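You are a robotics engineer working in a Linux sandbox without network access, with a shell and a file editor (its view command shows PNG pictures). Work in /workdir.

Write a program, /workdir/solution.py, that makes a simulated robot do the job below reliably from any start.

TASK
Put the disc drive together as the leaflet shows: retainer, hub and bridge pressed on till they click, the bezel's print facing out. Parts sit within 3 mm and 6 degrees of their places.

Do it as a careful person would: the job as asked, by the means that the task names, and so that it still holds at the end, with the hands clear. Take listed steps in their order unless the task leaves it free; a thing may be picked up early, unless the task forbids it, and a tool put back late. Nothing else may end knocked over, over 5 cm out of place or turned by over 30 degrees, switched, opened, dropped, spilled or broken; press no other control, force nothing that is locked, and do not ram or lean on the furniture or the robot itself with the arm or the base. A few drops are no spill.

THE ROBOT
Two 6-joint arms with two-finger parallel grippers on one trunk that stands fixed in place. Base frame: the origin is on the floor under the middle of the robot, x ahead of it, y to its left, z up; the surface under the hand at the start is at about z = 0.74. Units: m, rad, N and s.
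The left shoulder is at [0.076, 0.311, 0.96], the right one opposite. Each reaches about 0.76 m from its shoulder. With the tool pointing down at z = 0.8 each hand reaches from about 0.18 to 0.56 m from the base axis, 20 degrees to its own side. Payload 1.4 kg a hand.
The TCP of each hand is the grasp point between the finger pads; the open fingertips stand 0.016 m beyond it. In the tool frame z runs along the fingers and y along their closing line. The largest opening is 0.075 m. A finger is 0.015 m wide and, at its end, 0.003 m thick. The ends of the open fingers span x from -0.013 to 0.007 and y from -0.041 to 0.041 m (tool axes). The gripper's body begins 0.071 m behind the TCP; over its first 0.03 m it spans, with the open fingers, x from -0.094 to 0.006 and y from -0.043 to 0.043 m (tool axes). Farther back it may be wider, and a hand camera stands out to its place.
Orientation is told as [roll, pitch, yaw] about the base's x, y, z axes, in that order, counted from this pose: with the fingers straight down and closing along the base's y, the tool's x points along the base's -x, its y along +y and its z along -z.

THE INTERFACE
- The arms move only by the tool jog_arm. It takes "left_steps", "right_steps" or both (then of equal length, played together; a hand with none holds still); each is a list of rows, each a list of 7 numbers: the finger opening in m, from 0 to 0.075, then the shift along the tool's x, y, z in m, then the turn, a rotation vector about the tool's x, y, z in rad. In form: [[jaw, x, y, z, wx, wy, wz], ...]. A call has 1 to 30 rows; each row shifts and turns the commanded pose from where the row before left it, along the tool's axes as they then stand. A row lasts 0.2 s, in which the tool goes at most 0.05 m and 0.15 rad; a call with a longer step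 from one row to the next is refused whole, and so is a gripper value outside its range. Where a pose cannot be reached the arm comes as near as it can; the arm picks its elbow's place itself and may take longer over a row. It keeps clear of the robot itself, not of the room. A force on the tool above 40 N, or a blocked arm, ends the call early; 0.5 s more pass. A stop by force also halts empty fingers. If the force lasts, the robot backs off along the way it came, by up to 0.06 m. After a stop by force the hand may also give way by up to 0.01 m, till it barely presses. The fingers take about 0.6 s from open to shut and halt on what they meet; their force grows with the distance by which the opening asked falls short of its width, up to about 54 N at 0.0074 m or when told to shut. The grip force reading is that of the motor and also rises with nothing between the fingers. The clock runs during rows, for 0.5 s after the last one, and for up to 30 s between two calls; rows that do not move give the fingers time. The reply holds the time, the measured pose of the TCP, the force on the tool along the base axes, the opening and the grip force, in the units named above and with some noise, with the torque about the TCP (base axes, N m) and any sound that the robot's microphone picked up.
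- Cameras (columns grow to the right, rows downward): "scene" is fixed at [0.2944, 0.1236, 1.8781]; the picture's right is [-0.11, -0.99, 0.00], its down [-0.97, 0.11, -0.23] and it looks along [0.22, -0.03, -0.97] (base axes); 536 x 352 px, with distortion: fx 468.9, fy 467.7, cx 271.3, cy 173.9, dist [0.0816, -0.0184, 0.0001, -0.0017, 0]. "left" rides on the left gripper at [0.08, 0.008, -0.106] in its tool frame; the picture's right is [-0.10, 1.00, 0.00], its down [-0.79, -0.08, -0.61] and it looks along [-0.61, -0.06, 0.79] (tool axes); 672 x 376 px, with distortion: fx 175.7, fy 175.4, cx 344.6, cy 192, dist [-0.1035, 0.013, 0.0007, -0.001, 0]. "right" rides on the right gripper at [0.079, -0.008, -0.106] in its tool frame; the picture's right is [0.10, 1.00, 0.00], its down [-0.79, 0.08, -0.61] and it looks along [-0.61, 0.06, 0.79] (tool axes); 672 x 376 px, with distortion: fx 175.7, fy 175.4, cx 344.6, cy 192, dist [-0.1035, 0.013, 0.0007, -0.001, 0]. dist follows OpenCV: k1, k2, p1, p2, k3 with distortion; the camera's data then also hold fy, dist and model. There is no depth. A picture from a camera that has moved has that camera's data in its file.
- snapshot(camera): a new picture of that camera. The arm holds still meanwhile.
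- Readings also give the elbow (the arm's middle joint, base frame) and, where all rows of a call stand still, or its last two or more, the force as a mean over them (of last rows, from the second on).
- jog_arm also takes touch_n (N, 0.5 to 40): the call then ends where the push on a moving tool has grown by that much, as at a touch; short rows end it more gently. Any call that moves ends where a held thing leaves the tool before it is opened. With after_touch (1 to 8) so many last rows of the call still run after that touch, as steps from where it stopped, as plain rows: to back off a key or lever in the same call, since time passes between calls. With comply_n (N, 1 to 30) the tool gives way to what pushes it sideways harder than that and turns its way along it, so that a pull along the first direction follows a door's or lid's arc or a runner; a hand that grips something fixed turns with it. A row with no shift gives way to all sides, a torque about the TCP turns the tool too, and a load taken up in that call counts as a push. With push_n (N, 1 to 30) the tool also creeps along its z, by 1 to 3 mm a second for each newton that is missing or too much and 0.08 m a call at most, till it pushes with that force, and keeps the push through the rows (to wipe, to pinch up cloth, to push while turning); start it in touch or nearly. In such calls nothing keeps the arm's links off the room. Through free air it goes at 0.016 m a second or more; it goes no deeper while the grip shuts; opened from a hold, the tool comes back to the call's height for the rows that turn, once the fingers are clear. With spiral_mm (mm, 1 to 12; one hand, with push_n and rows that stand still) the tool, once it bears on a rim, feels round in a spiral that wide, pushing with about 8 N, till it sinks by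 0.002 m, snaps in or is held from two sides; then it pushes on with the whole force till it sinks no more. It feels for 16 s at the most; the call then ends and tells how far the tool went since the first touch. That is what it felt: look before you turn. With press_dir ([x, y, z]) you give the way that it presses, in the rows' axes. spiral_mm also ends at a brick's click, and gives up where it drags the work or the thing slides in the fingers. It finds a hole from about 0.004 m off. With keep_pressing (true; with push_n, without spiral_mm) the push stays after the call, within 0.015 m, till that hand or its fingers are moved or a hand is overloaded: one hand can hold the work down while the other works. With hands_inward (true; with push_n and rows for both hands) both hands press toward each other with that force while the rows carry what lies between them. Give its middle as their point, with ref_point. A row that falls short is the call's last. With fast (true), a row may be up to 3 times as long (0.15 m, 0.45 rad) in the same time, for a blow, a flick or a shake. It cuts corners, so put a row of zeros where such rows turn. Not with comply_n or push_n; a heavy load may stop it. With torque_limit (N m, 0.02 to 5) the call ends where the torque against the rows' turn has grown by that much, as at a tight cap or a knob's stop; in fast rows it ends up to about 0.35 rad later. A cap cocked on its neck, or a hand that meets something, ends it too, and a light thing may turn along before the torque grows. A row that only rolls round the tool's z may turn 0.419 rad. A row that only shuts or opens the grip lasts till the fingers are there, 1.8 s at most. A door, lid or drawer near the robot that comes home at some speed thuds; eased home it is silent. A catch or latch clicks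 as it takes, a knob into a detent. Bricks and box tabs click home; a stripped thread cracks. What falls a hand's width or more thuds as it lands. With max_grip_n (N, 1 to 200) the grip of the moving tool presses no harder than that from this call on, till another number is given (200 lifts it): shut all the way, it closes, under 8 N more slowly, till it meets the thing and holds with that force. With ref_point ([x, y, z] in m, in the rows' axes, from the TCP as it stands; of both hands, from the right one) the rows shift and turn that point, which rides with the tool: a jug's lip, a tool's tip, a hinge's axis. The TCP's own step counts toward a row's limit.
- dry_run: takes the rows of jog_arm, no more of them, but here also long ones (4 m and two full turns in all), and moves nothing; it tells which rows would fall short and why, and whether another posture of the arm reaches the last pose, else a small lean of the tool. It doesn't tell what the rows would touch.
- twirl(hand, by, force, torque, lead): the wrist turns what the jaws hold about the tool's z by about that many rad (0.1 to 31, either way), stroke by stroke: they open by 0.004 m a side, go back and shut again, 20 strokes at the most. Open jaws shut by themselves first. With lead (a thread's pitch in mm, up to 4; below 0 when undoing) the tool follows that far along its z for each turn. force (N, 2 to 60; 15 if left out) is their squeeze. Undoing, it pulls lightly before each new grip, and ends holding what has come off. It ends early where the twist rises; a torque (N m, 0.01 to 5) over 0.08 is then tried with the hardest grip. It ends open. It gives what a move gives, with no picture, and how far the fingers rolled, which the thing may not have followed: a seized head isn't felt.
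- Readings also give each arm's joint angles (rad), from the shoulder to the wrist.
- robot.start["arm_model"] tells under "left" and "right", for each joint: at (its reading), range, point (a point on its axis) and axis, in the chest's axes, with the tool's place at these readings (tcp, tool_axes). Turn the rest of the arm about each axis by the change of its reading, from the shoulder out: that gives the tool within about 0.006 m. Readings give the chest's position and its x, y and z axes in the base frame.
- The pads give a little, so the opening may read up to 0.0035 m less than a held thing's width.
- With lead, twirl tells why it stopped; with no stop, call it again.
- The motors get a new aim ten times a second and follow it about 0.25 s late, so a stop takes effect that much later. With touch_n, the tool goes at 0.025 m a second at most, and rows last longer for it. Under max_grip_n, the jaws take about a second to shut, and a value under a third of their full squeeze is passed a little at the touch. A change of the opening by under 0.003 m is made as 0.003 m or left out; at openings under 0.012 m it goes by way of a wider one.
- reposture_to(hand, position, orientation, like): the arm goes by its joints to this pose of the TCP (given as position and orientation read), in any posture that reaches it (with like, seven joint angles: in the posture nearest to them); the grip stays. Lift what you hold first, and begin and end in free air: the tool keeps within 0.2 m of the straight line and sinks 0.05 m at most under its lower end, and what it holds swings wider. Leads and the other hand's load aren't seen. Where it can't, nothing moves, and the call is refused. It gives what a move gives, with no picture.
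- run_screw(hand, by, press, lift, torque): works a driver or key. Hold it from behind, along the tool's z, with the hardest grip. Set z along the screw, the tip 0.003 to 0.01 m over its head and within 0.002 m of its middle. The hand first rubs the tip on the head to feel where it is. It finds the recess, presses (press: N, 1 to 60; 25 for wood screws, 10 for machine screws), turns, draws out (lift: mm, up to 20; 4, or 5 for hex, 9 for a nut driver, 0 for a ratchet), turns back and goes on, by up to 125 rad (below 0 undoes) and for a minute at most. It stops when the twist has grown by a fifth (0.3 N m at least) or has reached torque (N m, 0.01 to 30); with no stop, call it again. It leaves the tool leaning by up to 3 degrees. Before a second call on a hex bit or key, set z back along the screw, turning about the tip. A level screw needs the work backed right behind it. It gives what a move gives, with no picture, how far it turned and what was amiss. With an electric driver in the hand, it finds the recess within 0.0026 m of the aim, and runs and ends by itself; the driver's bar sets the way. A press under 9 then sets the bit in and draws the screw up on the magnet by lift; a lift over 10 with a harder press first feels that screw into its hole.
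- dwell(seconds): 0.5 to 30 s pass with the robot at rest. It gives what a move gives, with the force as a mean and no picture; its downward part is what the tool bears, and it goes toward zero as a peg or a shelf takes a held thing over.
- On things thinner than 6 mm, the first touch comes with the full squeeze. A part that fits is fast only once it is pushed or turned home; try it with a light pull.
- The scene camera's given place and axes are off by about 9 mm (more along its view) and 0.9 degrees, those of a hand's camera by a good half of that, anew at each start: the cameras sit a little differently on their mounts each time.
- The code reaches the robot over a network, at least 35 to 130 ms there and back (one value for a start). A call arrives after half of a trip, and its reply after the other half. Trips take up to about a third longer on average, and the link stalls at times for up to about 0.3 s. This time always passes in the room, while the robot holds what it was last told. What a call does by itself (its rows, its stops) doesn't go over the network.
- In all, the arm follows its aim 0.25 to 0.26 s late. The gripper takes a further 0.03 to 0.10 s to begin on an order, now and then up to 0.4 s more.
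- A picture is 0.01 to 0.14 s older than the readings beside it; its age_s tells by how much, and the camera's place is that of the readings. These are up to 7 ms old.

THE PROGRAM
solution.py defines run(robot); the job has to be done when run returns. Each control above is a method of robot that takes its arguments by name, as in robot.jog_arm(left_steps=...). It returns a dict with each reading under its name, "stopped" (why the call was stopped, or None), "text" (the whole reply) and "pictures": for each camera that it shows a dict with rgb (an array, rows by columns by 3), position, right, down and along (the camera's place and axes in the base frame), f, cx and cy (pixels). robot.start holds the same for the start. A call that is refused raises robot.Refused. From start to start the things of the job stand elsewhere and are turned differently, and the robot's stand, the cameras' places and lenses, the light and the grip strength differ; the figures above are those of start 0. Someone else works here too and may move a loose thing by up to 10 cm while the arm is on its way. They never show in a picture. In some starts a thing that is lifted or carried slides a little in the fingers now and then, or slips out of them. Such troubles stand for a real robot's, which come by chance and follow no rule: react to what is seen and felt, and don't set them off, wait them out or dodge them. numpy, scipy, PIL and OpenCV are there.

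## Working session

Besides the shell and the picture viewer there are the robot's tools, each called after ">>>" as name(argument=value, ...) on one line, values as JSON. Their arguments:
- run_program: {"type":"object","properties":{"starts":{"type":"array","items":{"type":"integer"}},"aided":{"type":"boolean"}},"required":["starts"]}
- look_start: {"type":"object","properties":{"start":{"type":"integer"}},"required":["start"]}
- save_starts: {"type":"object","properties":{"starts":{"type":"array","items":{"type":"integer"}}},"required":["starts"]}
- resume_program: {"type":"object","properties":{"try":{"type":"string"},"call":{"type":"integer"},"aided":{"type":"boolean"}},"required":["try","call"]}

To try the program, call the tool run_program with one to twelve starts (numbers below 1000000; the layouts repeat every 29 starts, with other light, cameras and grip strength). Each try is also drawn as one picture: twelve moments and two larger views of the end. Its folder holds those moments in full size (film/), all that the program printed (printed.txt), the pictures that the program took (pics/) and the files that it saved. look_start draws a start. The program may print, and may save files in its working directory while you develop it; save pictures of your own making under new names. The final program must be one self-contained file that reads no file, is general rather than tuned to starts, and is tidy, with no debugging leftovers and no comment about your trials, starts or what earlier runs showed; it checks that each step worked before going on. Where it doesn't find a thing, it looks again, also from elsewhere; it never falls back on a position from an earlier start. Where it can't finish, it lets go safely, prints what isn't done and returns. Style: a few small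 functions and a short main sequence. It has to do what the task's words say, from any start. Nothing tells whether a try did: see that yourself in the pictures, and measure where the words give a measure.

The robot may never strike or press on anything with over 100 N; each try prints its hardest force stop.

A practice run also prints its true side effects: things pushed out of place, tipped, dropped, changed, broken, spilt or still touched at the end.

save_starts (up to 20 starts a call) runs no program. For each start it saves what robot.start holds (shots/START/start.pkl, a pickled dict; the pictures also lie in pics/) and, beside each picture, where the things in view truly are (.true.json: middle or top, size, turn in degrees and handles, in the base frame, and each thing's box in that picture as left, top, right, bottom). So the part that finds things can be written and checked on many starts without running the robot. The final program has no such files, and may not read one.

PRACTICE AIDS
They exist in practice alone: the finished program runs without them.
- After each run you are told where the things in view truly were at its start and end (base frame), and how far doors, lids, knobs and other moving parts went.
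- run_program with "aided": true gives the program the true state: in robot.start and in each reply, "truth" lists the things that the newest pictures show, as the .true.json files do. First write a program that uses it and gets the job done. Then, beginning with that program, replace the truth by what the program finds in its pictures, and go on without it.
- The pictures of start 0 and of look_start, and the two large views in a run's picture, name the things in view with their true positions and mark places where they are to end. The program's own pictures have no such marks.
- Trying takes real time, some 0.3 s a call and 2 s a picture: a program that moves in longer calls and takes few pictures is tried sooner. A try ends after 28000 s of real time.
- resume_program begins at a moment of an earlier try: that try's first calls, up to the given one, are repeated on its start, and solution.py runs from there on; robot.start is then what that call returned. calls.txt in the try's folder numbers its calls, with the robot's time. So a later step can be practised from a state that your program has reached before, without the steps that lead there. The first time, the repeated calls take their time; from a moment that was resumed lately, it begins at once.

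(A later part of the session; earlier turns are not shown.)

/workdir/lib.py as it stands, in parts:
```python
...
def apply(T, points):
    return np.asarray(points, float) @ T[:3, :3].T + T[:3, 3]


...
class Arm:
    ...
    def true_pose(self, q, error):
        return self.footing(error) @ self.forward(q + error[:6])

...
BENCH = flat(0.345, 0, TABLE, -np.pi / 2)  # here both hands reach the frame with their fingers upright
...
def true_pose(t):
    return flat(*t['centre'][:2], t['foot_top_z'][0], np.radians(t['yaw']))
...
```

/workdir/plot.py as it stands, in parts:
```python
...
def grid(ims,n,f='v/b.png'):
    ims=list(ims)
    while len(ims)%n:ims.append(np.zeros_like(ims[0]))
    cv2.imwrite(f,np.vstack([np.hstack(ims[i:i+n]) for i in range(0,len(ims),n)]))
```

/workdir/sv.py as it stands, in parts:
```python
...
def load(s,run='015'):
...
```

```bash
cd /workdir && cat src/e_*.py src/f_*.py src/g_*.py src/h_*.py
```

```text
# ---------------------------------------------------------------- both arms, their cameras and the frame

PLAY = np.array([3, 3, 4, 5, 5, 4]) * 1e-3


class Cell:
    """Keeps the frame's pose and both arms' reading errors in one Kalman filter."""

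    def __init__(self, robot, start):
        self.robot = robot
        self.arms = [Arm(robot, side, start) for side in ('left', 'right')]
        sigma = [0.015, 0.02, 0.02, 0.05, 0.04, 0.03] + [0.005] * 3 + [0.008] * 3
        self.cov = np.diag(np.square(sigma * 2 + [0.05, 0.05, 0.0005, 0.003, 0.003, 0.2]))
        self.frame, self.parts = frame_part(), leaflet()
        self.rng, self.whim = np.random.default_rng(0), 0.0
        for arm in self.arms:
            picture = start['pictures'][arm.side]
            axes = np.transpose([picture[k] for k in ('right', 'down', 'along')])
            arm.mount = inv(arm.forward(arm.q)) @ pose(picture['position'], Rotation.from_matrix(axes).as_matrix())
            view = View(picture)
            view.pose = arm.mount
            T, quality, _ = locate(view, gripper_shape(arm.width, arm.mirror), np.eye(4),
                                   adjoint(arm.mount) @ spread(3, 6, 0.0055, 0.0055), tries=12, good=0.6)
            arm.mount = inv(T) @ arm.mount
            log('mount', arm.side, quality, unstep(T) * 1e3)  # DEV

    def scene(self, but=None):
        """Shape and pose of everything that is known."""
        for arm in self.arms:
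            if arm.held:
                arm.held.pose = arm.tool @ arm.held.in_hand
        for part in self.parts:
            if part.in_frame is not None:
                part.pose = self.frame.pose @ part.in_frame
        return [(p.shape, p.pose) for p in [self.frame, *self.parts] if p is not but and p.pose is not None]

    def jostle(self):
        """The frame may have been pushed a little."""
        self.cov[24:, 24:] += spread(1.5, 0.05, 0.0005, 0.012) ** 2

    def frame_moved(self):
        self.frame.pose = flat(*self.frame.pose[:2, 3], TABLE, yaw_of(self.frame.pose))
        self.cov[24:] = self.cov[:, 24:] = 0
        self.cov[24:, 24:] = spread(6, 0.5, 0.005, 0.04) ** 2

    def look(self, arm, track=False):
        reply = self.robot.snapshot(camera=arm.side)
        view = View(reply['pictures'][arm.side], arm.gain)
        view.truth = reply.get('truth')  # DEV
        view.arm, view.q, arm.slack = arm, arm.q, np.eye(4)
        view.hand = [(shape, inv(arm.mount)) for shape in (gripper_shape(arm.width, arm.mirror), PALM)]
        view.pose = arm.tool @ arm.mount
        view.quality = track and self.track(view)
        arm.slack = inv(arm.tool) @ view.pose @ inv(arm.mount)
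        record(self, arm, view)  # DEV
        return view

    def track(self, view):
        """Fit the frame in a picture and learn from it."""
        arm = view.arm
        own = slice(0, 12) if arm is self.arms[0] else slice(12, 24)
        view.pose = arm.true_pose(view.q, arm.error) @ arm.mount
        seen = lambda error: inv(arm.true_pose(view.q, error) @ arm.mount) @ self.frame.pose
        expect = inv(seen(arm.error))
        H = np.c_[np.zeros((6, 24)), np.eye(6)]
        H[:, own] = np.transpose([unstep(expect @ seen(arm.error + 1e-5 * e)) * 1e5 for e in np.eye(12)])
        loose = H[:, own][:, :6] * PLAY
        S = H @ self.cov @ H.T + loose @ loose.T + spread(0.5, 0.5, 0.002, 0.002) ** 2
        others = self.scene(but=self.frame)
        T, quality, cov = locate(view, FRAME, self.frame.pose, np.linalg.cholesky(S) * 1.5, others, tries=3)
        if quality < 0.45:
            T, quality, cov = locate(view, FRAME, self.frame.pose, np.linalg.cholesky(S) * 5, others, tries=4)
        if quality < 0.45:
            return 0
        miss, in_camera = unstep(inv(self.frame.pose) @ T), inv(view.pose) @ T
        S = S + 4 * cov
        odd = miss @ np.linalg.solve(S, miss)
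        K = self.cov @ H.T @ np.linalg.inv(S * max(1, odd / 15))
        change, self.cov = K @ miss, self.cov - K @ H @ self.cov
        for i, each in enumerate(self.arms):
            each.error = each.error + change[12 * i:12 * i + 12]
        self.frame.pose = self.frame.pose @ step(change[24:])
        view.pose = self.frame.pose @ inv(in_camera)
        view.odd = odd  # DEV
        return quality
# ---------------------------------------------------------------- maps of the table

GRAIN = 2 * MM
CELLS = np.dstack([*np.mgrid[0.15:0.87:GRAIN, -0.56:0.56:GRAIN], np.full((360, 560), TABLE)])
BARE, MAT = np.full(3, 0.6), np.array([0.25, 0.37, 0.31])


def cell_of(points):
    return np.int32((points[..., :2] - CELLS[0, 0, :2]) / GRAIN + 0.5)


def disc(radius):
    return cv2.getStructuringElement(cv2.MORPH_ELLIPSE, (2 * round(radius / GRAIN) + 1,) * 2)


def from_above(view, height=0.0, things=()):
    """A picture laid onto a level plane over the table, and how well it shows each cell."""
    Q = apply(inv(view.pose) @ up(height), CELLS)
    seen, sight = view.colours(Q, view.among(things))
    sharpness = (view.pose[2, 3] - TABLE) * 0.09 / norm(Q, axis=2) ** 3
    return seen, cv2.erode(np.uint8(sight), disc(4 * MM)) * np.clip(sharpness - 0.15, 0, 1)


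def white_balance(view):
    seen, weight = from_above(view)
    return BARE / np.median(seen[(weight > 0) & (abs(CELLS[..., :2] - [0.31, 0]) < [0.06, 0.2]).all(2)], axis=0)


def blend(layers, feature, doubt):
    """The weighted mean of a feature of pictures seen from above."""
    total = sum(np.atleast_3d(feature(seen)) * weight[..., None] for seen, weight in layers)
    return np.float32(total / (doubt + sum(weight for _, weight in layers))[..., None])


def patches(mask, least):
    """The outlines of the patches in a map that are larger than some area."""
    mask = cv2.morphologyEx(np.uint8(mask), cv2.MORPH_OPEN, disc(4 * MM))
    outlines = cv2.findContours(mask, cv2.RETR_EXTERNAL, cv2.CHAIN_APPROX_SIMPLE)[0]
    return [outline for outline in outlines if cv2.contourArea(outline) * GRAIN ** 2 > least]


class Table:
    """Where other people's things stand to either side, and where the mat's rim runs."""

    def __init__(self, views, things):
        layers = [from_above(view, 0, things) for view in views]
        match = lambda seen: np.maximum(likeness(seen, BARE, 0.09), likeness(seen, MAT, 0.09))
        foreign = blend(layers, lambda seen: match(seen) < 0.35, 0.01)[..., 0] > 0.7
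        green = blend(layers, lambda seen: likeness(seen, MAT, 0.07) > 0.6, 0.01)[..., 0] > 0.5
        self.taken, self.rim = np.zeros((2, *CELLS.shape[:2]), np.uint8)
        cv2.fillPoly(self.taken, patches(foreign, 0.006), 1)
        cv2.polylines(self.rim, [cv2.convexHull(outline) for outline in patches(green, 0.01)], True, 1)
        for side in self.taken[:, 200::-1], self.taken[:, -200:]:
            np.maximum.accumulate(side, axis=1, out=side)
# ---------------------------------------------------------------- choosing grasps and places

PITCHES = -np.arange(19) / 20
BENCH = flat(0.345, 0, TABLE, -np.pi / 2)  # here both hands reach the frame with their fingers upright
GAPE = 16 * MM


@dataclass(eq=False)
class Grasp:
    arm: Arm
    hold: Hold
    tool: np.ndarray  # the tool's pose in the part's axes
    opening: float
    lean: float
    cost: float


def hold_pose(hold, yaw, pitch, lean=0):
    """Tool pose and opening with the lowest corner of the fingertips at the hold's height and the pads around it."""
    x = (6.5 * min(1, -pitch / 0.5) - 1.5) * MM
    tool = up((5.3 * MM - x) * np.sin(-pitch)) @ pose(R=turn((0, pitch, 0)) @ DOWN) @ pose((-x, 0, -TIP[2]))
    opening = min(hold.width * MM + GAPE + 24 * MM * abs(np.sin(lean)), 0.075)
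    height = (opening / 2 + 3 * MM) * abs(np.sin(lean))
    slope = pose((0, (14 * MM - height) * np.tan(lean), height), turn((lean, 0, 0)))
    return flat(*np.array(hold.point) * MM, yaw) @ slope @ tool, opening


def clutter(cell, part):
    """Edge points of everything else."""
    return np.vstack([apply(T, shape.points[::2]) for shape, T in cell.scene(but=part)] + [cell.obstacles])


def clearance(arm, tool, opening, points):
    local = apply(inv(tool), points)
    local = local[(abs(local - [0, 0, -0.07]) < [0.115, 0.075, 0.1]).all(1)]
    if len(local) == 0:
        return 0.02
    return min(0.02, *(s.distance(local).min() for s in (gripper_shape(opening, arm.mirror), PALM, CAMERA)))


def strain(arm, tools):
    """How awkward each tool pose is: near the joints' limits, the trunk or the table."""
    q = arm.solve(tools)
    margin = np.minimum(arm.margin(q), arm.margin(arm.solve(up(0.03) @ tools)))
    camera, rail = (tools @ [0.085, 0, -0.112, 1]).T, (tools @ [-0.08, 0, -0.085, 1]).T
    excess = [0.15 - margin, (1.2 - q[:, ELBOW]) / 2, q[:, ELBOW] - 2.45, 10 * (0.21 - np.minimum(camera[0], rail[0])),
              10 * (TABLE + 0.035 - camera[2])]
    cost = 4 * np.maximum(excess, 0).sum(0) + 0.15 * abs(q[:, 5])
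    return np.where((margin > 0.02) & (camera[2] > TABLE + 0.015), cost, np.inf)


def crowding(arm, tool, opening, points):
    return 3 * np.exp(-clearance(arm, tool, opening, points) / 0.004)


def grasps(cell, part, at, holds, pitches, most=60):
    """The ways to take a part that lies at a pose, the best first."""
    points, found = clutter(cell, part), []
    points = points[norm(points - at[:3, 3], axis=1) < 0.2 + part.radius]
    for hold in holds:
        ways = np.array(list(itertools.product(hold.yaws, pitches, hold.leans if pitches is PITCHES else [0])))
        tools, openings = zip(*(hold_pose(hold, *way) for way in ways))
        for arm in cell.arms:
            costs = strain(arm, at @ tools) + 1.5 * norm(ways[:, 1:] * [1, 2], axis=1) + 0.5 * (hold is not holds[0])
            costs += cell.whim * cell.rng.random(len(costs))
            found += [Grasp(arm, hold, tools[i], openings[i], ways[i, 2], costs[i] + crowding(arm, at @ tools[i], openings[i], points))
                      for i in np.argsort(costs)[:most] if np.isfinite(costs[i])]
    return sorted(found, key=lambda grasp: grasp.cost)


def seating(cell, part, arm, tool, frame):
    """Cost and pose (in the frame's axes) of the best way to seat a part that is held like this."""
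    yaws = np.arange(part.turns) * np.pi if part.turns else ROUND
    seats = np.array([flat(*np.array(part.seat) * MM, yaw) for yaw in yaws])
    points = apply(frame @ inv(cell.frame.pose), clutter(cell, part))
    far = norm(points[:, :2] - apply(frame @ seats[0] @ tool, TIP)[:2], axis=1)
    points = points[(far > 11 * MM) & (far < 0.07) & (points[:, 2] > apply(frame @ seats[0] @ tool, TIP)[2] + 2 * MM)]
    tools = frame @ seats @ tool
    costs = strain(arm, tools)
    for i in np.flatnonzero(np.isfinite(costs)):
        costs[i] += 0.3 * crowding(arm, tools[i], (part.holds[0].width + 10) * MM, points)
    return costs.min(), seats[costs.argmin()]


def plan_seating(cell, part):
    """A nearly upright grasp with which the part can go straight to its seat, and that seat."""
    plans = []
    for pitch in PITCHES[:5]:
        found = grasps(cell, part, part.pose, part.holds[:1], [pitch])
        for arm in cell.arms:
            for grasp in [g for g in found if g.arm is arm][:2 if part.turns else 1]:
                cost, seat = seating(cell, part, arm, grasp.tool, cell.frame.pose)
                plans.append((grasp.cost + 2 * cost, grasp, seat))
    return min(plans, key=lambda plan: plan[0], default=(np.inf, None, None))


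def free_places(cell, part):
    """Poses on the table with room around them, and how handy each is for seating the part later."""
    places = np.array([flat(x, y, TABLE, yaw) for x, y, yaw in cell.rng.uniform([0.27, -0.4, -np.pi], [0.55, 0.4, np.pi], (4000, 3))])
    taken = [(shape, T) for shape, T in cell.scene(but=part)] + [(FRAME, BENCH)]
    room = cell.table.room(taken, places, part.shape)
    handy = np.full(len(places), np.inf)
    for arm, yaw in itertools.product(cell.arms, part.holds[0].yaws[::1 if part.turns else 4]):
        tool = hold_pose(part.holds[0], yaw, 0)[0]
        handy = np.minimum(handy, strain(arm, places @ tool) + 2 * seating(cell, part, arm, tool, BENCH)[0])
    cost = np.minimum(handy, 4 + 10 * abs(places[:, 1, 3])) + 8 * np.exp(-room / 0.008)
    return places[room > 0.008], cost[room > 0.008]


def best_place(cell, part, arm, tool, places, costs):
    """Cost and pose of the best of some places to put a part that is held like this."""
    costs, points = costs + strain(arm, places @ tool), clutter(cell, part)
    options = [(costs[i] + crowding(arm, places[i] @ tool, 0.05, points), i) for i in np.argsort(costs)[:12]]
    cost, i = min(options)
    return cost, places[i]


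def plan_shift(cell, part, places, costs):
    """A grasp and one of the places to carry the part to."""
    found = grasps(cell, part, part.pose, part.holds, PITCHES)
    plans = [(grasp, *best_place(cell, part, grasp.arm, grasp.tool, places, costs)) for grasp in found[:8] + found[8::6]]
    grasp, cost, place = min(plans, key=lambda plan: plan[0].cost + plan[1], default=(None, np.inf, None))
    if not np.isfinite(cost):
        raise Trouble(f'the {part.name} is out of reach')
    log('SHIFT', part.name, grasp.arm.side, grasp.hold.point, 'tilt', np.pi - tilt_of(grasp.tool), 'lean', grasp.lean, 'cost', grasp.cost, cost, 'elbow', grasp.arm.solve(part.pose @ grasp.tool)[2], part.pose[:2, 3], '->', place[:2, 3])  # DEV
    return grasp, place
# ---------------------------------------------------------------- careful moves

SAFE = TABLE + 0.08


def raised(arm, tool, height):
    """A pose above the tool's with the fingertips at that height, drawn back and leant as far as the reach needs."""
    tip = apply(tool, TIP)
    out = unit((tip - arm.pivots[0]) * [1, 1, 0])
    top = np.r_[tip[:2], height]
    ways = sorted(itertools.product(np.arange(0, 0.2, 0.005), np.arange(0, 0.5, 0.05)), key=lambda w: w[0] + 0.3 * w[1])
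    for back, lean in ways:
        T = pose(top - back * out, turn(lean * np.cross(out, (0, 0, 1)))) @ pose(-tip) @ tool
        if arm.margin(arm.solve(T)) > 0.02:
            return T
    raise Trouble('out of reach')


def rise(arm, height=SAFE):
    now = apply(arm.tool, TIP)[2]
    if now < height - 0.01:
        arm.glide(raised(arm, arm.tool, min(now + 0.028, height)), raised(arm, arm.tool, height))


def go_over(cell, arm, tool, height=SAFE):
    for other in cell.arms:
        if other is not arm:
            park(other)
    rise(arm, height)
    arm.travel(raised(arm, tool, height))


def park(arm):
    aside = flat(0.26, 0.42 * arm.mirror, 0.92, 0.3 * arm.mirror) @ pose(R=DOWN)
    if norm(arm.tool[:3, 3] - aside[:3, 3]) > 0.05:
        rise(arm, TABLE + 0.13)
        arm.travel(aside)


def line_up(arm, measure, tolerance, span=0.0):
    """Bring the tool to where a turn of the shoulder alone lowers it onto the measured goal; returns how far."""
    for attempt in range(16):
        way = arm.solve(measure()) - arm.q
        J = arm.jacobian(arm.q)
        way = arm.share(way, (abs(way) < 2 * LEAST_STEP) & [True, False, True, False, False, False])
        height, gap = -J[2, SHOULDER] * way[SHOULDER], -J[2] @ way
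        way[SHOULDER] = 0
        off = J @ way
        level = 1.5 * MM < height < 8 * MM
        log('  line_up', attempt, 'height', height * 1e3, 'off', off * 1e3)  # DEV
        if level and norm(off[:2]) + span * abs(off[5]) < tolerance * (1 + attempt / 8):
            return height
        if gap < 0.5 * MM:
            way, height, level = 0 * way, gap, False
        way[SHOULDER] = 0 if level else (5 * MM - height) / J[2, SHOULDER]
        arm.nudge(way)
    raise Trouble('the hand does not settle')


def sink(arm, depth):
    """Lower the tool by the shoulder alone, the wrist ready to give way; returns how far it fell short."""
    start, way = arm.q, np.zeros(6)
    lever = -arm.jacobian(start)[2, SHOULDER]
    way[SHOULDER] = depth / lever
    aim = arm.ease()
    aim[SHOULDER] = (start + way + arm.lead(way))[SHOULDER]
    aim[WRIST] += 0.4 * arm.friction[0, WRIST]
    arm.play([aim - way * t for t in (0.75, 0.5, 0.25, 0, 0)])
    short = depth - lever * (arm.q - start)[SHOULDER]
    log('  sink', depth * 1e3, 'short', short * 1e3, (arm.q - start) * 1e3)  # DEV
    return short


def touch_down(arm, height):
    """Sink until something bears the hand."""
    for depth in (height + 7 * MM, 8 * MM, 8 * MM):
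        if sink(arm, depth) > 5 * MM:
            return
    raise Trouble('the hand met nothing')


def press(arm, force):
    """Push straight down with about that force."""
    way = -force * arm.jacobian(arm.q)[2] / STIFFNESS
    way[SHOULDER:WRIST] += arm.lead(way)[SHOULDER:WRIST]
    start = arm.q
    arm.play([start + way * t for t in (0.2, 0.4, 0.6, 0.8, 1, 1, 1)])
    log('  press', force, arm.force, arm.jacobian(arm.q) @ (arm.q - start) * 1e3, arm.clicks)  # DEV
    arm.play([(arm.aim + arm.ease()) / 2, arm.ease()])
```

```bash
cd /workdir && cat src/i_*.py src/j_*.py src/k_*.py dev.py exp/e6.py exp/e7.py
```

```text
# ---------------------------------------------------------------- taking, seating and putting down

def tip_height(arm):
    """The height of the fingertips' lowest corner."""
    half = arm.width / 2 + 1.5 * MM
    return apply(arm.tool, list(itertools.product((-6.9 * MM, 5.3 * MM), (-half, half), TIP[2:])))[:, 2].min()


def squared(in_hand, grasp):
    """What the closing pads make of a part's pose in the hand."""
    closing = in_hand[:3, :3] @ unit(grasp.tool[:3, 1] * [1, 1, 0])
    axis = np.cross(closing, (0, 1, 0))
    middle = apply(in_hand, np.add(grasp.hold.point, (0, 0, 14 if grasp.lean else 5)) * MM)
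    return pose(middle * [1, 0, 1], turn(unit(axis) * np.arcsin(norm(axis)))) @ pose(-middle) @ in_hand


def reach_for(cell, part, grasp):
    """Bring the open fingers around a part."""
    arm, hold = grasp.arm, grasp.hold
    top = part.shape.corners[:, 2].max() - hold.point[2] * MM
    goal = lambda height=0: up(height) @ part.pose @ grasp.tool

    def measure(height=0):
        spot_part(cell, cell.look(arm, track=False), part)
        return goal(height)

    arm.jaw = grasp.opening
    go_over(cell, arm, goal(), max(SAFE, TABLE + hold.point[2] * MM + top + 0.05))
    part.cov = part.spread(6, 2, 0.01, 0.05) ** 2
    arm.glide(measure(top + 8 * MM), pace=0.02)
    line_up(arm, lambda: measure(top + 3 * MM), 3 * MM, 0.03)
    arm.glide(goal(5 * MM))
    for attempt in range(4):
        height = line_up(arm, measure, 1.2 * MM, 0.02)
        if hold.rests:
            touch_down(arm, height)
            miss = tip_height(arm) - apply(part.pose, np.array(hold.point) * MM)[2]
            log('  touched', miss * 1e3, np.sqrt(np.diag(part.cov)) * 1e3)  # DEV
            if abs(miss) > 7 * MM:
                break
            gain = part.cov[:, 2] / (part.cov[2, 2] + (0.1 * MM) ** 2)
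            part.pose, part.cov = part.pose @ step(gain * miss), part.cov - np.outer(gain, part.cov[2])
        else:
            sink(arm, height)
        off = apply(inv(arm.tool) @ measure(), TIP) - TIP
        log('  around', off * 1e3)  # DEV
        if np.hypot(off[0], off[2]) < 2.5 * MM and abs(off[1]) < 3.5 * MM:
            return
    raise Trouble('the fingers did not get around the ' + part.name)


def take(cell, part, grasp):
    arm = grasp.arm
    reach_for(cell, part, grasp)
    part.gripped = part.in_hand = squared(inv(arm.tool) @ part.pose, grasp)
    arm.grip(0, max_grip_n=45 if part.turns or part.clicks else 25)
    log('  gripped', arm.width * 1e3, grasp.hold.width, 'at', part.in_hand[:3, 3] * 1e3)  # DEV
    if not -4 < arm.width / MM - grasp.hold.width < 3 + 15 * abs(grasp.lean):
        raise Trouble('the fingers missed the ' + part.name)
    arm.held, arm.held_width = part, arm.width
    check_hold(cell, arm, cell.look(arm, track=False))


def check_hold(cell, arm, view):
    """Measure where the part sits between the fingers."""
    part = arm.held
    if arm.width < 4 * MM:
        raise Trouble(f'the {part.name} slipped out')
    B = part.spread(2, 0.3, 0.02, 0.02) if part.turns else part.spread(1.5, 0.01, 1e-4, 0)
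    T, quality, _ = locate(view, part.shape, arm.tool @ part.gripped, B, cell.scene(but=part), tries=2)
    T1 = T  # DEV
    T = on_hole(view, T, part.hole)
    log('  hold', quality, unstep(inv(arm.tool @ part.gripped) @ T) * 1e3, 'hole', (inv(arm.tool) @ T - inv(arm.tool) @ T1)[:2, 3] * 1e3, versus(cell, view, part, T))  # DEV
    part.in_hand = inv(arm.tool) @ T


def seat_part(cell, arm, seat):
    """Thread the held part onto its seat. Where it lands on top instead, that tells its distance from the camera."""
    part = arm.held
    entry = lambda height=0: cell.frame.pose @ seat @ up(part.depth * MM + height) @ inv(part.in_hand)
    sunk = lambda: (entry() - arm.tool)[2, 3]

    def measure():
        view = cell.look(arm)
        if not view.quality:
            raise Trouble('the frame is out of sight')
        check_hold(cell, arm, view)
        return entry()

    go_over(cell, arm, entry(), max(SAFE, apply(entry(0.03), TIP)[2]))
    measure()
    arm.glide(entry(7 * MM))
    for attempt in range(10):
        aside = pose(np.r_[cell.rng.normal(0, 0.7 * MM, 2), 0] * (attempt > 2))
        height = line_up(arm, lambda: aside @ measure(), (0.6 if part.turns else 0.4) * MM, part.radius * (part.turns > 0))
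        if sink(arm, height + 7 * MM) > 3 * MM:
            sink(arm, 8 * MM)
        cell.jostle()
        measure()
        log(' SUNK', attempt, sunk() * 1e3, unstep(inv(cell.frame.pose @ seat) @ arm.tool @ part.in_hand) * 1e3)  # DEV
        if sunk() > 3 * MM:
            break
        ray = (part.in_hand - arm.mount)[:3, 3]
        part.gripped = part.in_hand = pose(ray * sunk() / (arm.tool[2, :3] @ ray)) @ part.in_hand
    else:
        raise Trouble(f'the {part.name} does not go on')
    clicks = arm.clicks
    if part.depth * MM - sunk() > 3 * MM:
        arm.glide(entry(-part.depth * MM), pace=0.005)
    for force in (10, 16, 24) if part.clicks else (3,):
        if arm.clicks == clicks:
            press(arm, force)
    cell.jostle()
    measure()
    log(' HOME', arm.clicks - clicks, sunk() * 1e3 - part.depth)  # DEV
    if abs(sunk() - part.depth * MM) > 4 * MM:
        raise Trouble(f'the {part.name} does not go home')
    part.in_frame = seat


def let_go(cell, arm, by):
    cell.scene()
    arm.held = None
    arm.grip(min(arm.width + by, 0.075))
    rise(arm, max(SAFE, apply(arm.tool, TIP)[2] + 0.04))


def put_down(cell, arm, place):
    tool = place @ inv(arm.held.in_hand)
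    go_over(cell, arm, tool, max(SAFE, apply(tool, TIP)[2] + 0.06))
    check_hold(cell, arm, cell.look(arm, track=False))
    arm.glide(up(6 * MM) @ tool)
    touch_down(arm, (arm.tool - tool)[2, 3])
    let_go(cell, arm, GAPE)
# ---------------------------------------------------------------- finding the parts

def edge_directions(seen):
    """Each cell's edge direction as a double angle, saturating with the contrast."""
    gx, gy = np.gradient(np.sqrt(seen), axis=(0, 1))
    xx, yy, xy = (gx * gx).sum(2), (gy * gy).sum(2), (gx * gy).sum(2)
    return np.dstack([xx - yy, 2 * xy]) / (xx + yy + 0.02 ** 2)[..., None]


def templates(corners, yaw):
    """Filters for the edge directions and for the inside of a convex outline."""
    size = int(norm(corners[:, :2], axis=1).max() / GRAIN) + 4
    outline = cv2.convexHull(np.int32(16 * (apply(flat(0, 0, 0, yaw), corners)[:, 1::-1] / GRAIN + size)))
    mask = cv2.fillConvexPoly(np.zeros((2 * size + 1,) * 2, np.float32), outline, 1, shift=4)
    slope = np.dstack(np.gradient(cv2.GaussianBlur(mask, (0, 0), 0.7))).reshape(-1, 2)
    edge = ((slope @ [1, 1j]) ** 2 * rarity(unit(slope), norm(slope, axis=1))).reshape(mask.shape)
    return edge.real / abs(edge).sum(), edge.imag / abs(edge).sum(), mask / mask.sum()


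def candidates(views, shape, yaws, things, allowed=1, count=5):
    """The poses at which the outline and colour of a shape's main solid match the pictures best."""
    corners, paint = shape.hulls[0], shape.solids[0][3]
    layers = [from_above(view, corners[:, 2].max(), things) for view in views]
    features = blend(layers, lambda seen: np.dstack([edge_directions(seen), likeness(seen, paint, 0.12)]), 0.1)
    scores = []
    for yaw in yaws:
        a, b, colour = (cv2.filter2D(features[..., i], -1, kernel) for i, kernel in enumerate(templates(corners, yaw)))
        scores.append((a + b) * (0.1 + colour) * allowed)
    best, which = np.max(scores, 0), np.argmax(scores, 0)
    for _ in range(count):
        at = np.unravel_index(best.argmax(), best.shape)
        candidates.score = best[at]  # DEV
        yield flat(*CELLS[at], yaws[which[at]])
        cv2.circle(best, (int(at[1]), int(at[0])), int(abs(corners).max() / GRAIN / 2) + 3, 0, -1)


def resemblance(view, shape, T, things):
    """How well the picture has a shape's colours at a pose, and how well it shows that pose."""
    scene = view.among([(shape, T), *things])
    Q = apply(inv(view.pose) @ T, shape.skin)
    seen, sight = view.colours(Q[None], scene)
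    if sight.mean() < 0.08:
        return 0.0, 0.0
    rays = unit(Q[sight[0]])
    aside = unit(np.cross(rays, np.random.default_rng(0).standard_normal(rays.shape))) * 1.3 / view.focal[0]
    paint, left, right = (cast(scene, unit(rays + k * aside))[1] for k in (0, -1, 1))
    inner = 1 - np.tanh(np.nan_to_num(norm(unit(left) - unit(right), axis=1), nan=1) * 3)
    like = np.average(likeness(seen[sight], paint, 0.12), weights=inner)
    return like, np.sqrt(sight.mean()) * (0.3 / max(norm(Q.mean(0)), 0.22)) ** 2


def rate(views, part, guess, doubt, things):
    """How surely a part lies near a guess, going by all pictures, and its pose there."""
    fits = []
    for view in views:
        weight = resemblance(view, part.shape, guess, things)[1]
        if weight > 0.15:
            T, quality, _ = locate(view, part.shape, guess, doubt, things)
            fits.append((weight, quality * resemblance(view, part.shape, T, things)[0], unstep(inv(guess) @ T)))
    if not fits:
        return 0.0, guess
    weights, scores, ways = map(np.array, zip(*fits))
    way = np.average(ways, axis=0, weights=weights * scores ** 2 + 1e-9)
    return weights @ scores / (weights.sum() + 0.2), guess @ step(way * [1, 1, 0, 0, 0, 1])
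# ---------------------------------------------------------------- the job

def recover(cell):
    """Put down what is still held, and get both hands open and up."""
    for arm in cell.arms:
        part = arm.held
        if part and arm.width > 4 * MM:
            try:
                put_down(cell, arm, best_place(cell, part, arm, inv(part.in_hand), *free_places(cell, part))[1])
            except Trouble:
                log(traceback.format_exc())  # DEV
                pass
        if arm.held or apply(arm.tool, TIP)[2] < SAFE - 0.01:
            let_go(cell, arm, GAPE * (arm.jaw == 0))


def persist(cell, action, part):
    """Try an action until it reports that it is done, each time a little differently."""
    cell.whim = 0.0
    for attempt in range(4):
        try:
            log('STEP', action.__name__, part.name, attempt)  # DEV
            find(cell, part)
            if action(cell, part, attempt):
                return
        except Trouble as trouble:
            log('TROUBLE', trouble, [f.name for f in traceback.extract_tb(trouble.__traceback__)])  # DEV
            cell.whim += 0.5
            recover(cell)
    print('FAILED', part.name)


def shift(cell, part, places, costs):
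    grasp, place = plan_shift(cell, part, places, costs)
    take(cell, part, grasp)
    put_down(cell, grasp.arm, place)


def on_bench(part):
    return (abs(apply(inv(BENCH) @ part.pose, part.shape.points)[:, :2]) < [0.095, 0.127]).all(1).any()


def clear_away(cell, part, attempt):
    if not on_bench(part):
        return True
    shift(cell, part, *free_places(cell, part))


def fetch_frame(cell, frame, attempt):
    off = unstep(inv(BENCH) @ frame.pose)
    if norm(off[:2]) < 0.015 and abs(off[5]) < 0.1:
        return True
    try:
        shift(cell, frame, np.array([BENCH]), np.zeros(1))
    finally:
        cell.frame_moved()


def install(cell, part, attempt):
    cost, grasp, seat = plan_seating(cell, part)
    if cost > 2 + attempt:
        return shift(cell, part, *free_places(cell, part))
    log('PART', part.name, cost, grasp.arm.side, np.pi - tilt_of(grasp.tool))  # DEV
    take(cell, part, grasp)
    seat_part(cell, grasp.arm, seat)
    let_go(cell, grasp.arm, 10 * MM)
    view = cell.look(grasp.arm)
    log('DONE', part.name, versus(cell, view, part, part.pose))  # DEV
    return True


def assemble(cell):
    survey(cell)
    for part in cell.parts:
        persist(cell, clear_away, part)
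    persist(cell, fetch_frame, cell.frame)
    for part in cell.parts:
        persist(cell, install, part)
import pickle, time, os, traceback
np.set_printoptions(precision=2, suppress=True, linewidth=200)
def log(*a):
    with open('log.txt', 'a') as f:
        print(*[round(float(x), 3) if isinstance(x, (float, np.floating)) else x for x in a], file=f)
def overlay(view, z=2, crop=None, g=0.6, at=None):
    im = cv2.resize((255 * (view.rgb[..., ::-1] / 255.) ** g).astype(np.uint8), None, fx=z, fy=z, interpolation=cv2.INTER_CUBIC)
    dbgs = [d for d in getattr(view, 'shown', []) if d]
    for d in dbgs:
        for p, l in zip(d['uv'], d['l']):
            cv2.circle(im, tuple((((p + .5) * z - .5) * 16).round().astype(int)), 12, (0, 255, 0) if l > 0.3 else (0, 0, 255), -1, cv2.LINE_AA, 4)
    if crop:
        if at is None:
            uv = dbgs[-1]['uv']; at = (uv.min(0) + uv.max(0)) / 2
        im = cv2.getRectSubPix(im, crop, tuple(float(round(a * z)) + .5 for a in at))
    return np.ascontiguousarray(im[::-1, ::-1])
def true_pose(t):
    return flat(*t['centre'][:2], t['foot_top_z'][0], np.radians(t['yaw']))
REC = []; TRUTH = {}; CALLS = [0]
PLAYS = []
def heard(arm, reply, aims):
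    PLAYS.append((arm.side, np.array(aims), arm.q, arm.force, arm.width, len(REC))); CALLS[0] += 1
    CALLS[0] += 1; TRUTH['clock'] = reply['clock']
    odd = [l for l in reply['text'].split('\n') if not l.startswith(('left', 'right', 'chest', 'clock', 'stops so'))]
    if odd or reply['stopped']: log('  !!', reply['clock'], reply['stopped'], odd)
def record(cell, arm, view):
    CALLS[0] += 1
    for t in view.truth or []:
        if t['name'] == 'drive frame': TRUTH['frame'] = t
    view.n = len(REC)
    REC.append(dict(side=arm.side, q=arm.q, pose=view.pose, width=arm.width, mount=arm.mount, truth=view.truth, tf=TRUTH.get('frame'), quality=view.quality, error=arm.error,
                    parts=[(p.pose, p.in_frame, p.in_hand if arm.held is p else None) for p in [cell.frame] + cell.parts]))
    log('    look', view.n, 'call', CALLS[0], 't', TRUTH.get('clock'), arm.side, 'q', view.quality, 'odd', round(getattr(view, 'odd', 0)), 'slack', (unstep(arm.slack) * 1e3).round(1))
def truth_of(truth, part, near):
    ts = [t for t in truth or [] if t['name'].endswith(part.name)]
    return min(ts, key=lambda t: norm(t['centre'] - near[:3, 3])) if ts else None
def versus(cell, view, part, T):
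    t = truth_of(view.truth, part, T)
    if not t or 'frame' not in TRUTH: return ''
    mine = apply(inv(cell.frame.pose) @ T, (0, 0, t['size'][2] / 2)); true = apply(inv(true_pose(TRUTH['frame'])), t['centre'])
    return f"err {((mine - true) * 1e3).round(1)} true-seat {((true - [0, 0, t['size'][2] / 2]) * 1e3 - part.seat).round(1)} tilt {t['tilt']}"
def use_truth(c, tr):
    tr = list(tr); TRUTH['frame'] = tr[0]; c.frame.pose = true_pose(tr.pop(0)); c.table = Table()
    for p in c.parts:
        t = truth_of(tr, p, BENCH @ pose(np.array(p.seat) * MM * [9, 1, 1]))
        if t: tr.remove(t); p.pose = true_pose(t)
    ob = [np.zeros((0, 3))]
    for t in tr:
        s = np.array(t['size']) * 1e3; big = 8 * ('caddy' not in t['name']); sh = Shape(box(-s[0] / 2 - big, s[0] / 2 + big, -s[1] / 2 - big, s[1] / 2 + big, 0, s[2], ANY))
        for dx in (0, .064, .128)[:3 if big else 1]:
            T = pose((dx, 0, 0)) @ true_pose(t); ob.append(apply(T, sh.points[::3])); cv2.fillConvexPoly(c.table.plain, footprint(sh, T), 0)
    c.obstacles = np.vstack(ob); c.table.plain[:, int(.89 / GRAIN):] = 0
def from_truth(cell,part,t):
    G=cell.frame.pose@inv(true_pose(TRUTH['frame']))@true_pose(t) if part is not cell.frame else true_pose(t)
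    return flat(*G[:2,3],TABLE,yaw_of(G) if part.turns or part.pose is None else yaw_of(part.pose))
def spot_part(cell, view, part):
    t=truth_of(view.truth,part,part.pose)
    if t and part.cov[0,0]>(5*MM)**2 and part is not cell.frame:
        G=from_truth(cell,part,t);d=norm((G-part.pose)[:2,3])
        if d>.008:
            log('  TRUTH used',d*1e3,t);part.pose=G
            if d>.03:raise Trouble('moved')
    B=np.linalg.cholesky(part.cov+part.spread(.6,.3,.002,.003)**2)
    T,q,cov=locate(view,part.shape,part.pose,B,cell.scene(but=part),tries=3)
    log('  spot',part.name,q,unstep(inv(part.pose)@T)*1e3,'z',(T[2,3]-TABLE)*1e3,t and t['tilt']);part.pose=T;part.cov=np.linalg.inv(.25*np.linalg.inv(cov)+.75*np.linalg.inv(B@B.T))
def find(cell,part):pass
def survey(c):
    seen=[]
    for a in c.arms:park(a)
    for a in c.arms:
        for p,yaw in (((.42,.25*a.mirror,.9),0),((.3,.1*a.mirror,.9),-.5),((.38,.05*a.mirror,.83),-.5)):
            go_over(c,a,flat(*p,yaw*a.mirror)@pose(R=DOWN),p[2]);seen+=c.look(a).truth
    seen+=c.robot.snapshot(camera='scene')['truth']
    for p in c.parts:
        if p.pose is None:
            p.pose=from_truth(c,p,next(t for t in seen if t['name'].endswith(p.name) and all(o.pose is None or norm(o.pose[:2,3]-t['centre'][:2])>.02 for o in c.parts)))
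def run(robot):
    c=Cell(robot,robot.start);use_truth(c,robot.start['truth'])
    try:assemble(c)
    finally:pickle.dump(REC,open('rec.pkl','wb'));pickle.dump(PLAYS,open('plays.pkl','wb'))
def run(robot):
    c=Cell(robot,robot.start);out=[]
    def shot(a):
        r=robot.snapshot(camera=a.side if a else 'scene')
        out.append(dict(side=a and a.side,q=a and a.q,width=a and a.width,picture=list(r['pictures'].values())[0],truth=r['truth']))
    for a in c.arms:park(a)
    shot(None)
    for a in c.arms:
        for x,y,pitch,yaw in ((.36,.3,0,0),(.62,.3,-.6,0),(.48,.19,-.2,-.2),(.6,.09,-.7,-.35),(.36,.08,0,-.4)):
            go_over(c,a,flat(x,y*a.mirror,.9,yaw*a.mirror)@pose(R=turn((0,pitch,0))@DOWN)@pose(-TIP),.9);shot(a)
    pickle.dump((robot.start,out),open('survey.pkl','wb'))
```

```bash
cd /workdir && cat rp.py sv.py an.py plot.py ed.py plan_test.py; ls runs | tail -30; du -sh runs; df -h . | tail -1
```

```text
"""replay helpers for recorded runs"""
from lib import *
import glob, json
from plot import panel, grid
class Run:
    def __init__(s, d):
        s.d = glob.glob('runs/' + d)[0]; s.R = pickle.load(open(s.d + '/rec.pkl', 'rb'))
        s.files = [f for f in sorted(glob.glob(s.d + '/pics/*.png'), key=lambda f: int(os.path.basename(f).split('_')[0])) if '/000_' not in f and 'scene' not in f]
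        s.parts = [frame_part()] + leaflet()
    def pic(s, i):
        f = s.files[i]; p = json.load(open(f[:-3] + 'json')); p['rgb'] = cv2.imread(f)[..., ::-1].copy(); return p
    def view(s, i):
        r = s.R[i]; v = View(s.pic(i)); v.pose = r['pose']; eye = inv(r['mount']); v.r = r
        v.hand = [(gripper_shape(r['width'], 1 if r['side'] == 'left' else -1), eye), (PALM, eye)]; v.tool = v.pose @ eye; v.truth = r['truth']
        return v
    def scene(s, i, but=None):
        return [(p.shape, a[0]) for k, (p, a) in enumerate(zip(s.parts, s.R[i]['parts'])) if k != but and a[0] is not None]
def draw(view, shape, T, others=(), l=1):
    eye = inv(view.pose); P, uv, *_ = view.outline(shape, eye @ T, view.hand + [(s, eye @ t) for s, t in others])
    view.__dict__.setdefault('shown', []).append(dict(uv=uv, l=np.full(len(uv), l)))
def px(view, P): return view.pixels(apply(inv(view.pose), P))
def held(v): return next((k for k, a in enumerate(v.r['parts']) if a[2] is not None), None)
"""replay of recorded surveys"""
from lib import *
import lib
from plot import grid
lib.log=lambda *a:None
class Fake:
    def snapshot(s,camera): return dict(pictures={camera:s.o['picture']},truth=s.o['truth'])
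def load(s,run='015'):
    st,out=pickle.load(open(f'runs/{run}_start{s}/survey.pkl','rb'));f=Fake();c=Cell(f,st);views=[];truth={}
    for o in out:
        for t in o['truth']:truth[t['name'],tuple(t['centre'])]=t
    for a in c.arms:
        mine=[o for o in out if o['side']==a.side]
        for i,o in enumerate(mine[-1:]+mine[::-1]):
            f.o=o;a.q=o['q'];a.width=o['width'];v=c.look(a)
            if i:views.append(v)
            else:a.gain=white_balance(v)
    return c,views,list(truth.values())
def show(im):
    im=np.nan_to_num(im)
    if im.ndim==2:im=np.dstack([im]*3)
    return np.ascontiguousarray((np.clip(im,0,1)*255).astype(np.uint8)[::-1,::-1,::-1])
from sv import *
import sys
COL={}
for s in range(58+int(sys.argv[1]),70,2):
    c,V,tr=load(s);c.frame.pose=true_pose(tr[0])
    q=[c.track(v) for v in V]
    for v in V:v.pose=v.arm.true_pose(v.q,v.arm.error)@v.arm.mount
    line=[];t0=time.time();tab=Table(V,[(FRAME,c.frame.pose)]);im=blend([from_above(v) for v in V],lambda s:s,1e-3);im[tab.taken>0,0]+=.3;im[tab.rim>0]=1;cv2.imwrite(f'v/m{s}.png',show(im))
    for p in c.parts[1::2][:2]+c.parts[4:]:
        things=[(FRAME,c.frame.pose)];good=[];bad=[(0,0,'')]
        for i,T in enumerate(candidates(V,p.shape,np.arange(0,np.pi,.05) if p.turns else [0],things,1-tab.taken)):
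            sc=candidates.score
            r,T=max((rate(V,p,T@flat(0,0,0,y),p.spread(2.5,.01,1e-4,.02),things) for y in ACROSS[:1+(p.turns==1)]),key=lambda a:a[0])
            t=min(tr,key=lambda t:norm(t['centre'][:2]-T[:2,3]));d=norm(t['centre'][:2]-T[:2,3])
            if d<.015 and t['name'].endswith(p.name):
                good.append(f'{i}:{r*100:.0f}')
                h=p.shape.hulls[0];P=apply(T,np.c_[h[:,:2]*.72,0*h[:,0]+h[:,2].max()])
                for v in V:
                    a,b=v.colours(apply(inv(v.pose),P)[None],v.hand)
                    if norm(v.pose[:3,3]-T[:3,3])<.4:COL.setdefault(p.name,[]).extend(a[b])
            else:bad.append((r,sc,t['name'][-4:] if d<.02 else ''))
        b=max(bad);line.append(f"{p.name[:3]} {','.join(good)}|{b[0]*100:.0f}{b[2]}")
    print(s,round(time.time()-t0),'  '.join(line),flush=True)
if 0:
  for k,v in COL.items():print(k,(np.percentile(v,[10,50,90],axis=0)*255).round().astype(int).tolist())
import numpy as np,cv2
COL=[(200,0,0),(0,0,220),(0,150,0),(0,150,220),(180,0,180),(120,120,0),(0,0,0)]
def panel(series,title='',w=400,h=300,line=True):
    im=np.full((h,w,3),255,np.uint8)
    X=np.concatenate([s[0] for s in series]);Y=np.concatenate([s[1] for s in series])
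    x0,x1,y0,y1=np.nanmin(X),np.nanmax(X),np.nanmin(Y),np.nanmax(Y);x1+=1e-9;y1+=1e-9
    f=lambda x,y:(int(40+(x-x0)/(x1-x0)*(w-50)),int(h-20-(y-y0)/(y1-y0)*(h-40)))
    def ticks(a,b):
        st=10**np.floor(np.log10((b-a)/4));st*=[k for k in (1,2,5,10) if (b-a)/(st*k)<8][0]
        return np.arange(np.ceil(a/st),np.floor(b/st)+1)*st
    for x in ticks(x0,x1): cv2.line(im,f(x,y0),f(x,y1),(225,)*3);cv2.putText(im,f'{x:g}',(f(x,y0)[0]-8,h-5),0,0.35,(0,0,0))
    for y in ticks(y0,y1): cv2.line(im,f(x0,y),f(x1,y),(225,)*3);cv2.putText(im,f'{y:g}',(2,f(x0,y)[1]+4),0,0.35,(0,0,0))
    for i,(x,y) in enumerate(series):
        P=[f(a,b) for a,b in zip(x,y) if np.isfinite(a+b)]
        if line:cv2.polylines(im,[np.array(P)],False,COL[i%7],1,cv2.LINE_AA)
        for p in P:cv2.circle(im,p,2,COL[i%7],-1)
    cv2.putText(im,title,(45,14),0,0.45,(0,0,0))
    return im
def grid(ims,n,f='v/b.png'):
    ims=list(ims)
    while len(ims)%n:ims.append(np.zeros_like(ims[0]))
    cv2.imwrite(f,np.vstack([np.hstack(ims[i:i+n]) for i in range(0,len(ims),n)]))
def sub(f,*pairs):
    s=open(f).read()
    for a,b in pairs:
        assert a in s,(f,a);s=s.replace(a,b)
    open(f,'w').write(s)
def between(f,a,b,new):
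    s=open(f).read();i=s.index(a);j=s.index(b,i) if b else len(s);open(f,'w').write(s[:i]+new+s[j:])
from rp import *
import lib,sys
out=[];lib.log=lambda *a:out.append(a)
c=Cell(None,pickle.load(open('shots/26/start.pkl','rb')));L=pickle.load(open('layouts.pkl','rb'))
def in_way(p):
    P=apply(inv(BENCH)@p.pose,p.shape.points);return (abs(P[:,:2])<[.095,.127]).all(1).any()
for s in map(int,sys.argv[1:]):
    c.frame,c.parts=frame_part(),leaflet();use_truth(c,L[s]);line=[];t0=time.time()
    def shift(p,places=None):
        try:g,T=plan_shift(c,p,*(places or free_places(c,p)))
        except Trouble:line.append(p.name.upper()+' FAIL');return False
        o=out[-1];line.append(f"{p.name[:3]}{'' if g.hold is p.holds[0] else p.holds.index(g.hold)}({g.arm.side[0]} {o[5]:.2f}"+(f" l{g.lean:.1f}" if g.lean else '')+f" c{g.cost:.1f}+{o[10]:.1f})");p.pose=T;return True
    for p in c.parts:
        if p.pose is not None and in_way(p):shift(p)
    shift(c.frame,(np.array([BENCH]),np.zeros(1)));c.frame.pose=BENCH
    for p in c.parts:
        if p.pose is None:continue
        for k in range(4):
            cost,g,seat=plan_seating(c,p)
            if cost<2+k:break
            if not shift(p):break
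        if cost>2:line.append(f'{p.name}!{cost:.1f}')
        p.in_frame=flat(*np.array(p.seat)*MM)
    print(s,f'{time.time()-t0:.0f}s',*line,flush=True)
006_start5
007_start15
007_start19
008_start15
009_start15
010_start15
010_start18
010_start21
010_start26
011_start15
011_start26
012_start15
012_start26
013_start26
014_start13
014_start28
014_start4
014_start8
015_start58
015_start59
015_start60
015_start61
015_start62
015_start63
015_start64
015_start65
015_start66
015_start67
015_start68
015_start69
1.2G	runs
/dev/vda        252G  3.0G   79G   4% /
```

```bash
cd /workdir && cat > lay.py <<'EOF'
from lib import *
from plot import grid
L=pickle.load(open('layouts.pkl','rb'))
ims=[]
for s in range(29):
    im=np.full((250,400,3),255,np.uint8)
    f=lambda P:np.int32(np.c_[200-P[:,1]*300,290-P[:,0]*330])
    for t in L[s]:
        T=true_pose(t);a,b,h=np.array(t['size'])/2
        P=apply(T,[(-a,-b,0),(a,-b,0),(a,b,0),(-a,b,0)])
        cv2.polylines(im,[f(P)],True,(0,0,0),1,cv2.LINE_AA)
        cv2.putText(im,t['name'].split()[-1][:3],tuple(f(T[None,:3,3])[0].tolist()),0,.3,(0,0,200))
    cv2.polylines(im,[f(apply(BENCH,[(-.075,-.107,0),(.075,-.107,0),(.075,.107,0),(-.075,.107,0)]))],True,(0,180,0),1)
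    cv2.putText(im,str(s),(5,15),0,.5,(200,0,0));cv2.rectangle(im,(0,0),(399,249),(180,)*3)
    ims.append(im)
grid(ims,5)
for t in L[4]:print(t)
EOF
python3 lay.py
```

```text
{'name': 'drive frame', 'centre': [0.549, 0.13, 0.768], 'size': [0.15, 0.214, 0.054], 'yaw': -90.0, 'tilt': 0, 'foot_top_z': [0.741, 0.795], 'box': [459, 195, 540, 252]}
{'name': 'orange damper', 'centre': [0.62, 0.417, 0.747], 'size': [0.014, 0.014, 0.011], 'yaw': 39.0, 'tilt': 0, 'foot_top_z': [0.741, 0.752]}
{'name': 'orange damper', 'centre': [0.379, 0.077, 0.745], 'size': [0.014, 0.014, 0.011], 'yaw': -31.0, 'tilt': 0, 'foot_top_z': [0.74, 0.751], 'box': [513, 172, 521, 178]}
{'name': 'blue damper', 'centre': [0.394, 0.402, 0.746], 'size': [0.014, 0.014, 0.011], 'yaw': 1.0, 'tilt': 7, 'foot_top_z': [0.74, 0.753], 'box': [586, 185, 595, 191]}
{'name': 'blue damper', 'centre': [0.687, 0.242, 0.747], 'size': [0.014, 0.014, 0.011], 'yaw': 154.0, 'tilt': 0, 'foot_top_z': [0.741, 0.752]}
{'name': 'white gear', 'centre': [0.478, -0.11, 0.748], 'size': [0.033, 0.032, 0.014], 'yaw': -178.0, 'tilt': 0, 'foot_top_z': [0.741, 0.755], 'box': [430, 197, 444, 208]}
{'name': 'yellow gear', 'centre': [0.452, -0.043, 0.748], 'size': [0.037, 0.035, 0.014], 'yaw': 67.0, 'tilt': 0, 'foot_top_z': [0.741, 0.755], 'box': [456, 188, 472, 202]}
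{'name': 'grey gear', 'centre': [0.362, 0.25, 0.747], 'size': [0.043, 0.041, 0.014], 'yaw': 7.0, 'tilt': 0, 'foot_top_z': [0.74, 0.754], 'box': [555, 166, 573, 182]}
{'name': 'laser deck', 'centre': [0.589, 0.294, 0.752], 'size': [0.1, 0.11, 0.022], 'yaw': -69.0, 'tilt': 0, 'foot_top_z': [0.741, 0.763], 'box': [507, 217, 543, 245]}
{'name': 'white disc clamp', 'centre': [0.343, 0.134, 0.748], 'size': [0.032, 0.032, 0.017], 'yaw': 167.0, 'tilt': 0, 'foot_top_z': [0.74, 0.757], 'box': [536, 158, 552, 173]}
{'name': 'front bezel', 'centre': [0.656, -0.167, 0.755], 'size': [0.14, 0.01, 0.028], 'yaw': 171.0, 'tilt': 4, 'foot_top_z': [0.74, 0.77]}
{'name': 'red gear retainer', 'centre': [0.433, 0.282, 0.747], 'size': [0.014, 0.014, 0.011], 'yaw': 138.0, 'tilt': 0, 'foot_top_z': [0.741, 0.752]}
{'name': 'black spindle hub', 'centre': [0.559, 0.402, 0.748], 'size': [0.028, 0.027, 0.013], 'yaw': 171.0, 'tilt': 0, 'foot_top_z': [0.741, 0.754], 'box': [547, 223, 556, 230]}
{'name': 'clamp bridge', 'centre': [0.634, -0.052, 0.745], 'size': [0.15, 0.038, 0.008], 'yaw': -111.0, 'tilt': 0, 'foot_top_z': [0.741, 0.749]}
{'name': 'small red valve', 'centre': [0.454, -0.231, 0.784], 'size': [0.03, 0.03, 0.078], 'yaw': -82.0, 'tilt': 0, 'foot_top_z': [0.745, 0.823]}
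{'name': 'blue can capacitor', 'centre': [0.518, -0.295, 0.79], 'size': [0.035, 0.035, 0.089], 'yaw': -72.0, 'tilt': 0, 'foot_top_z': [0.746, 0.835], 'box': [358, 212, 377, 246]}
```

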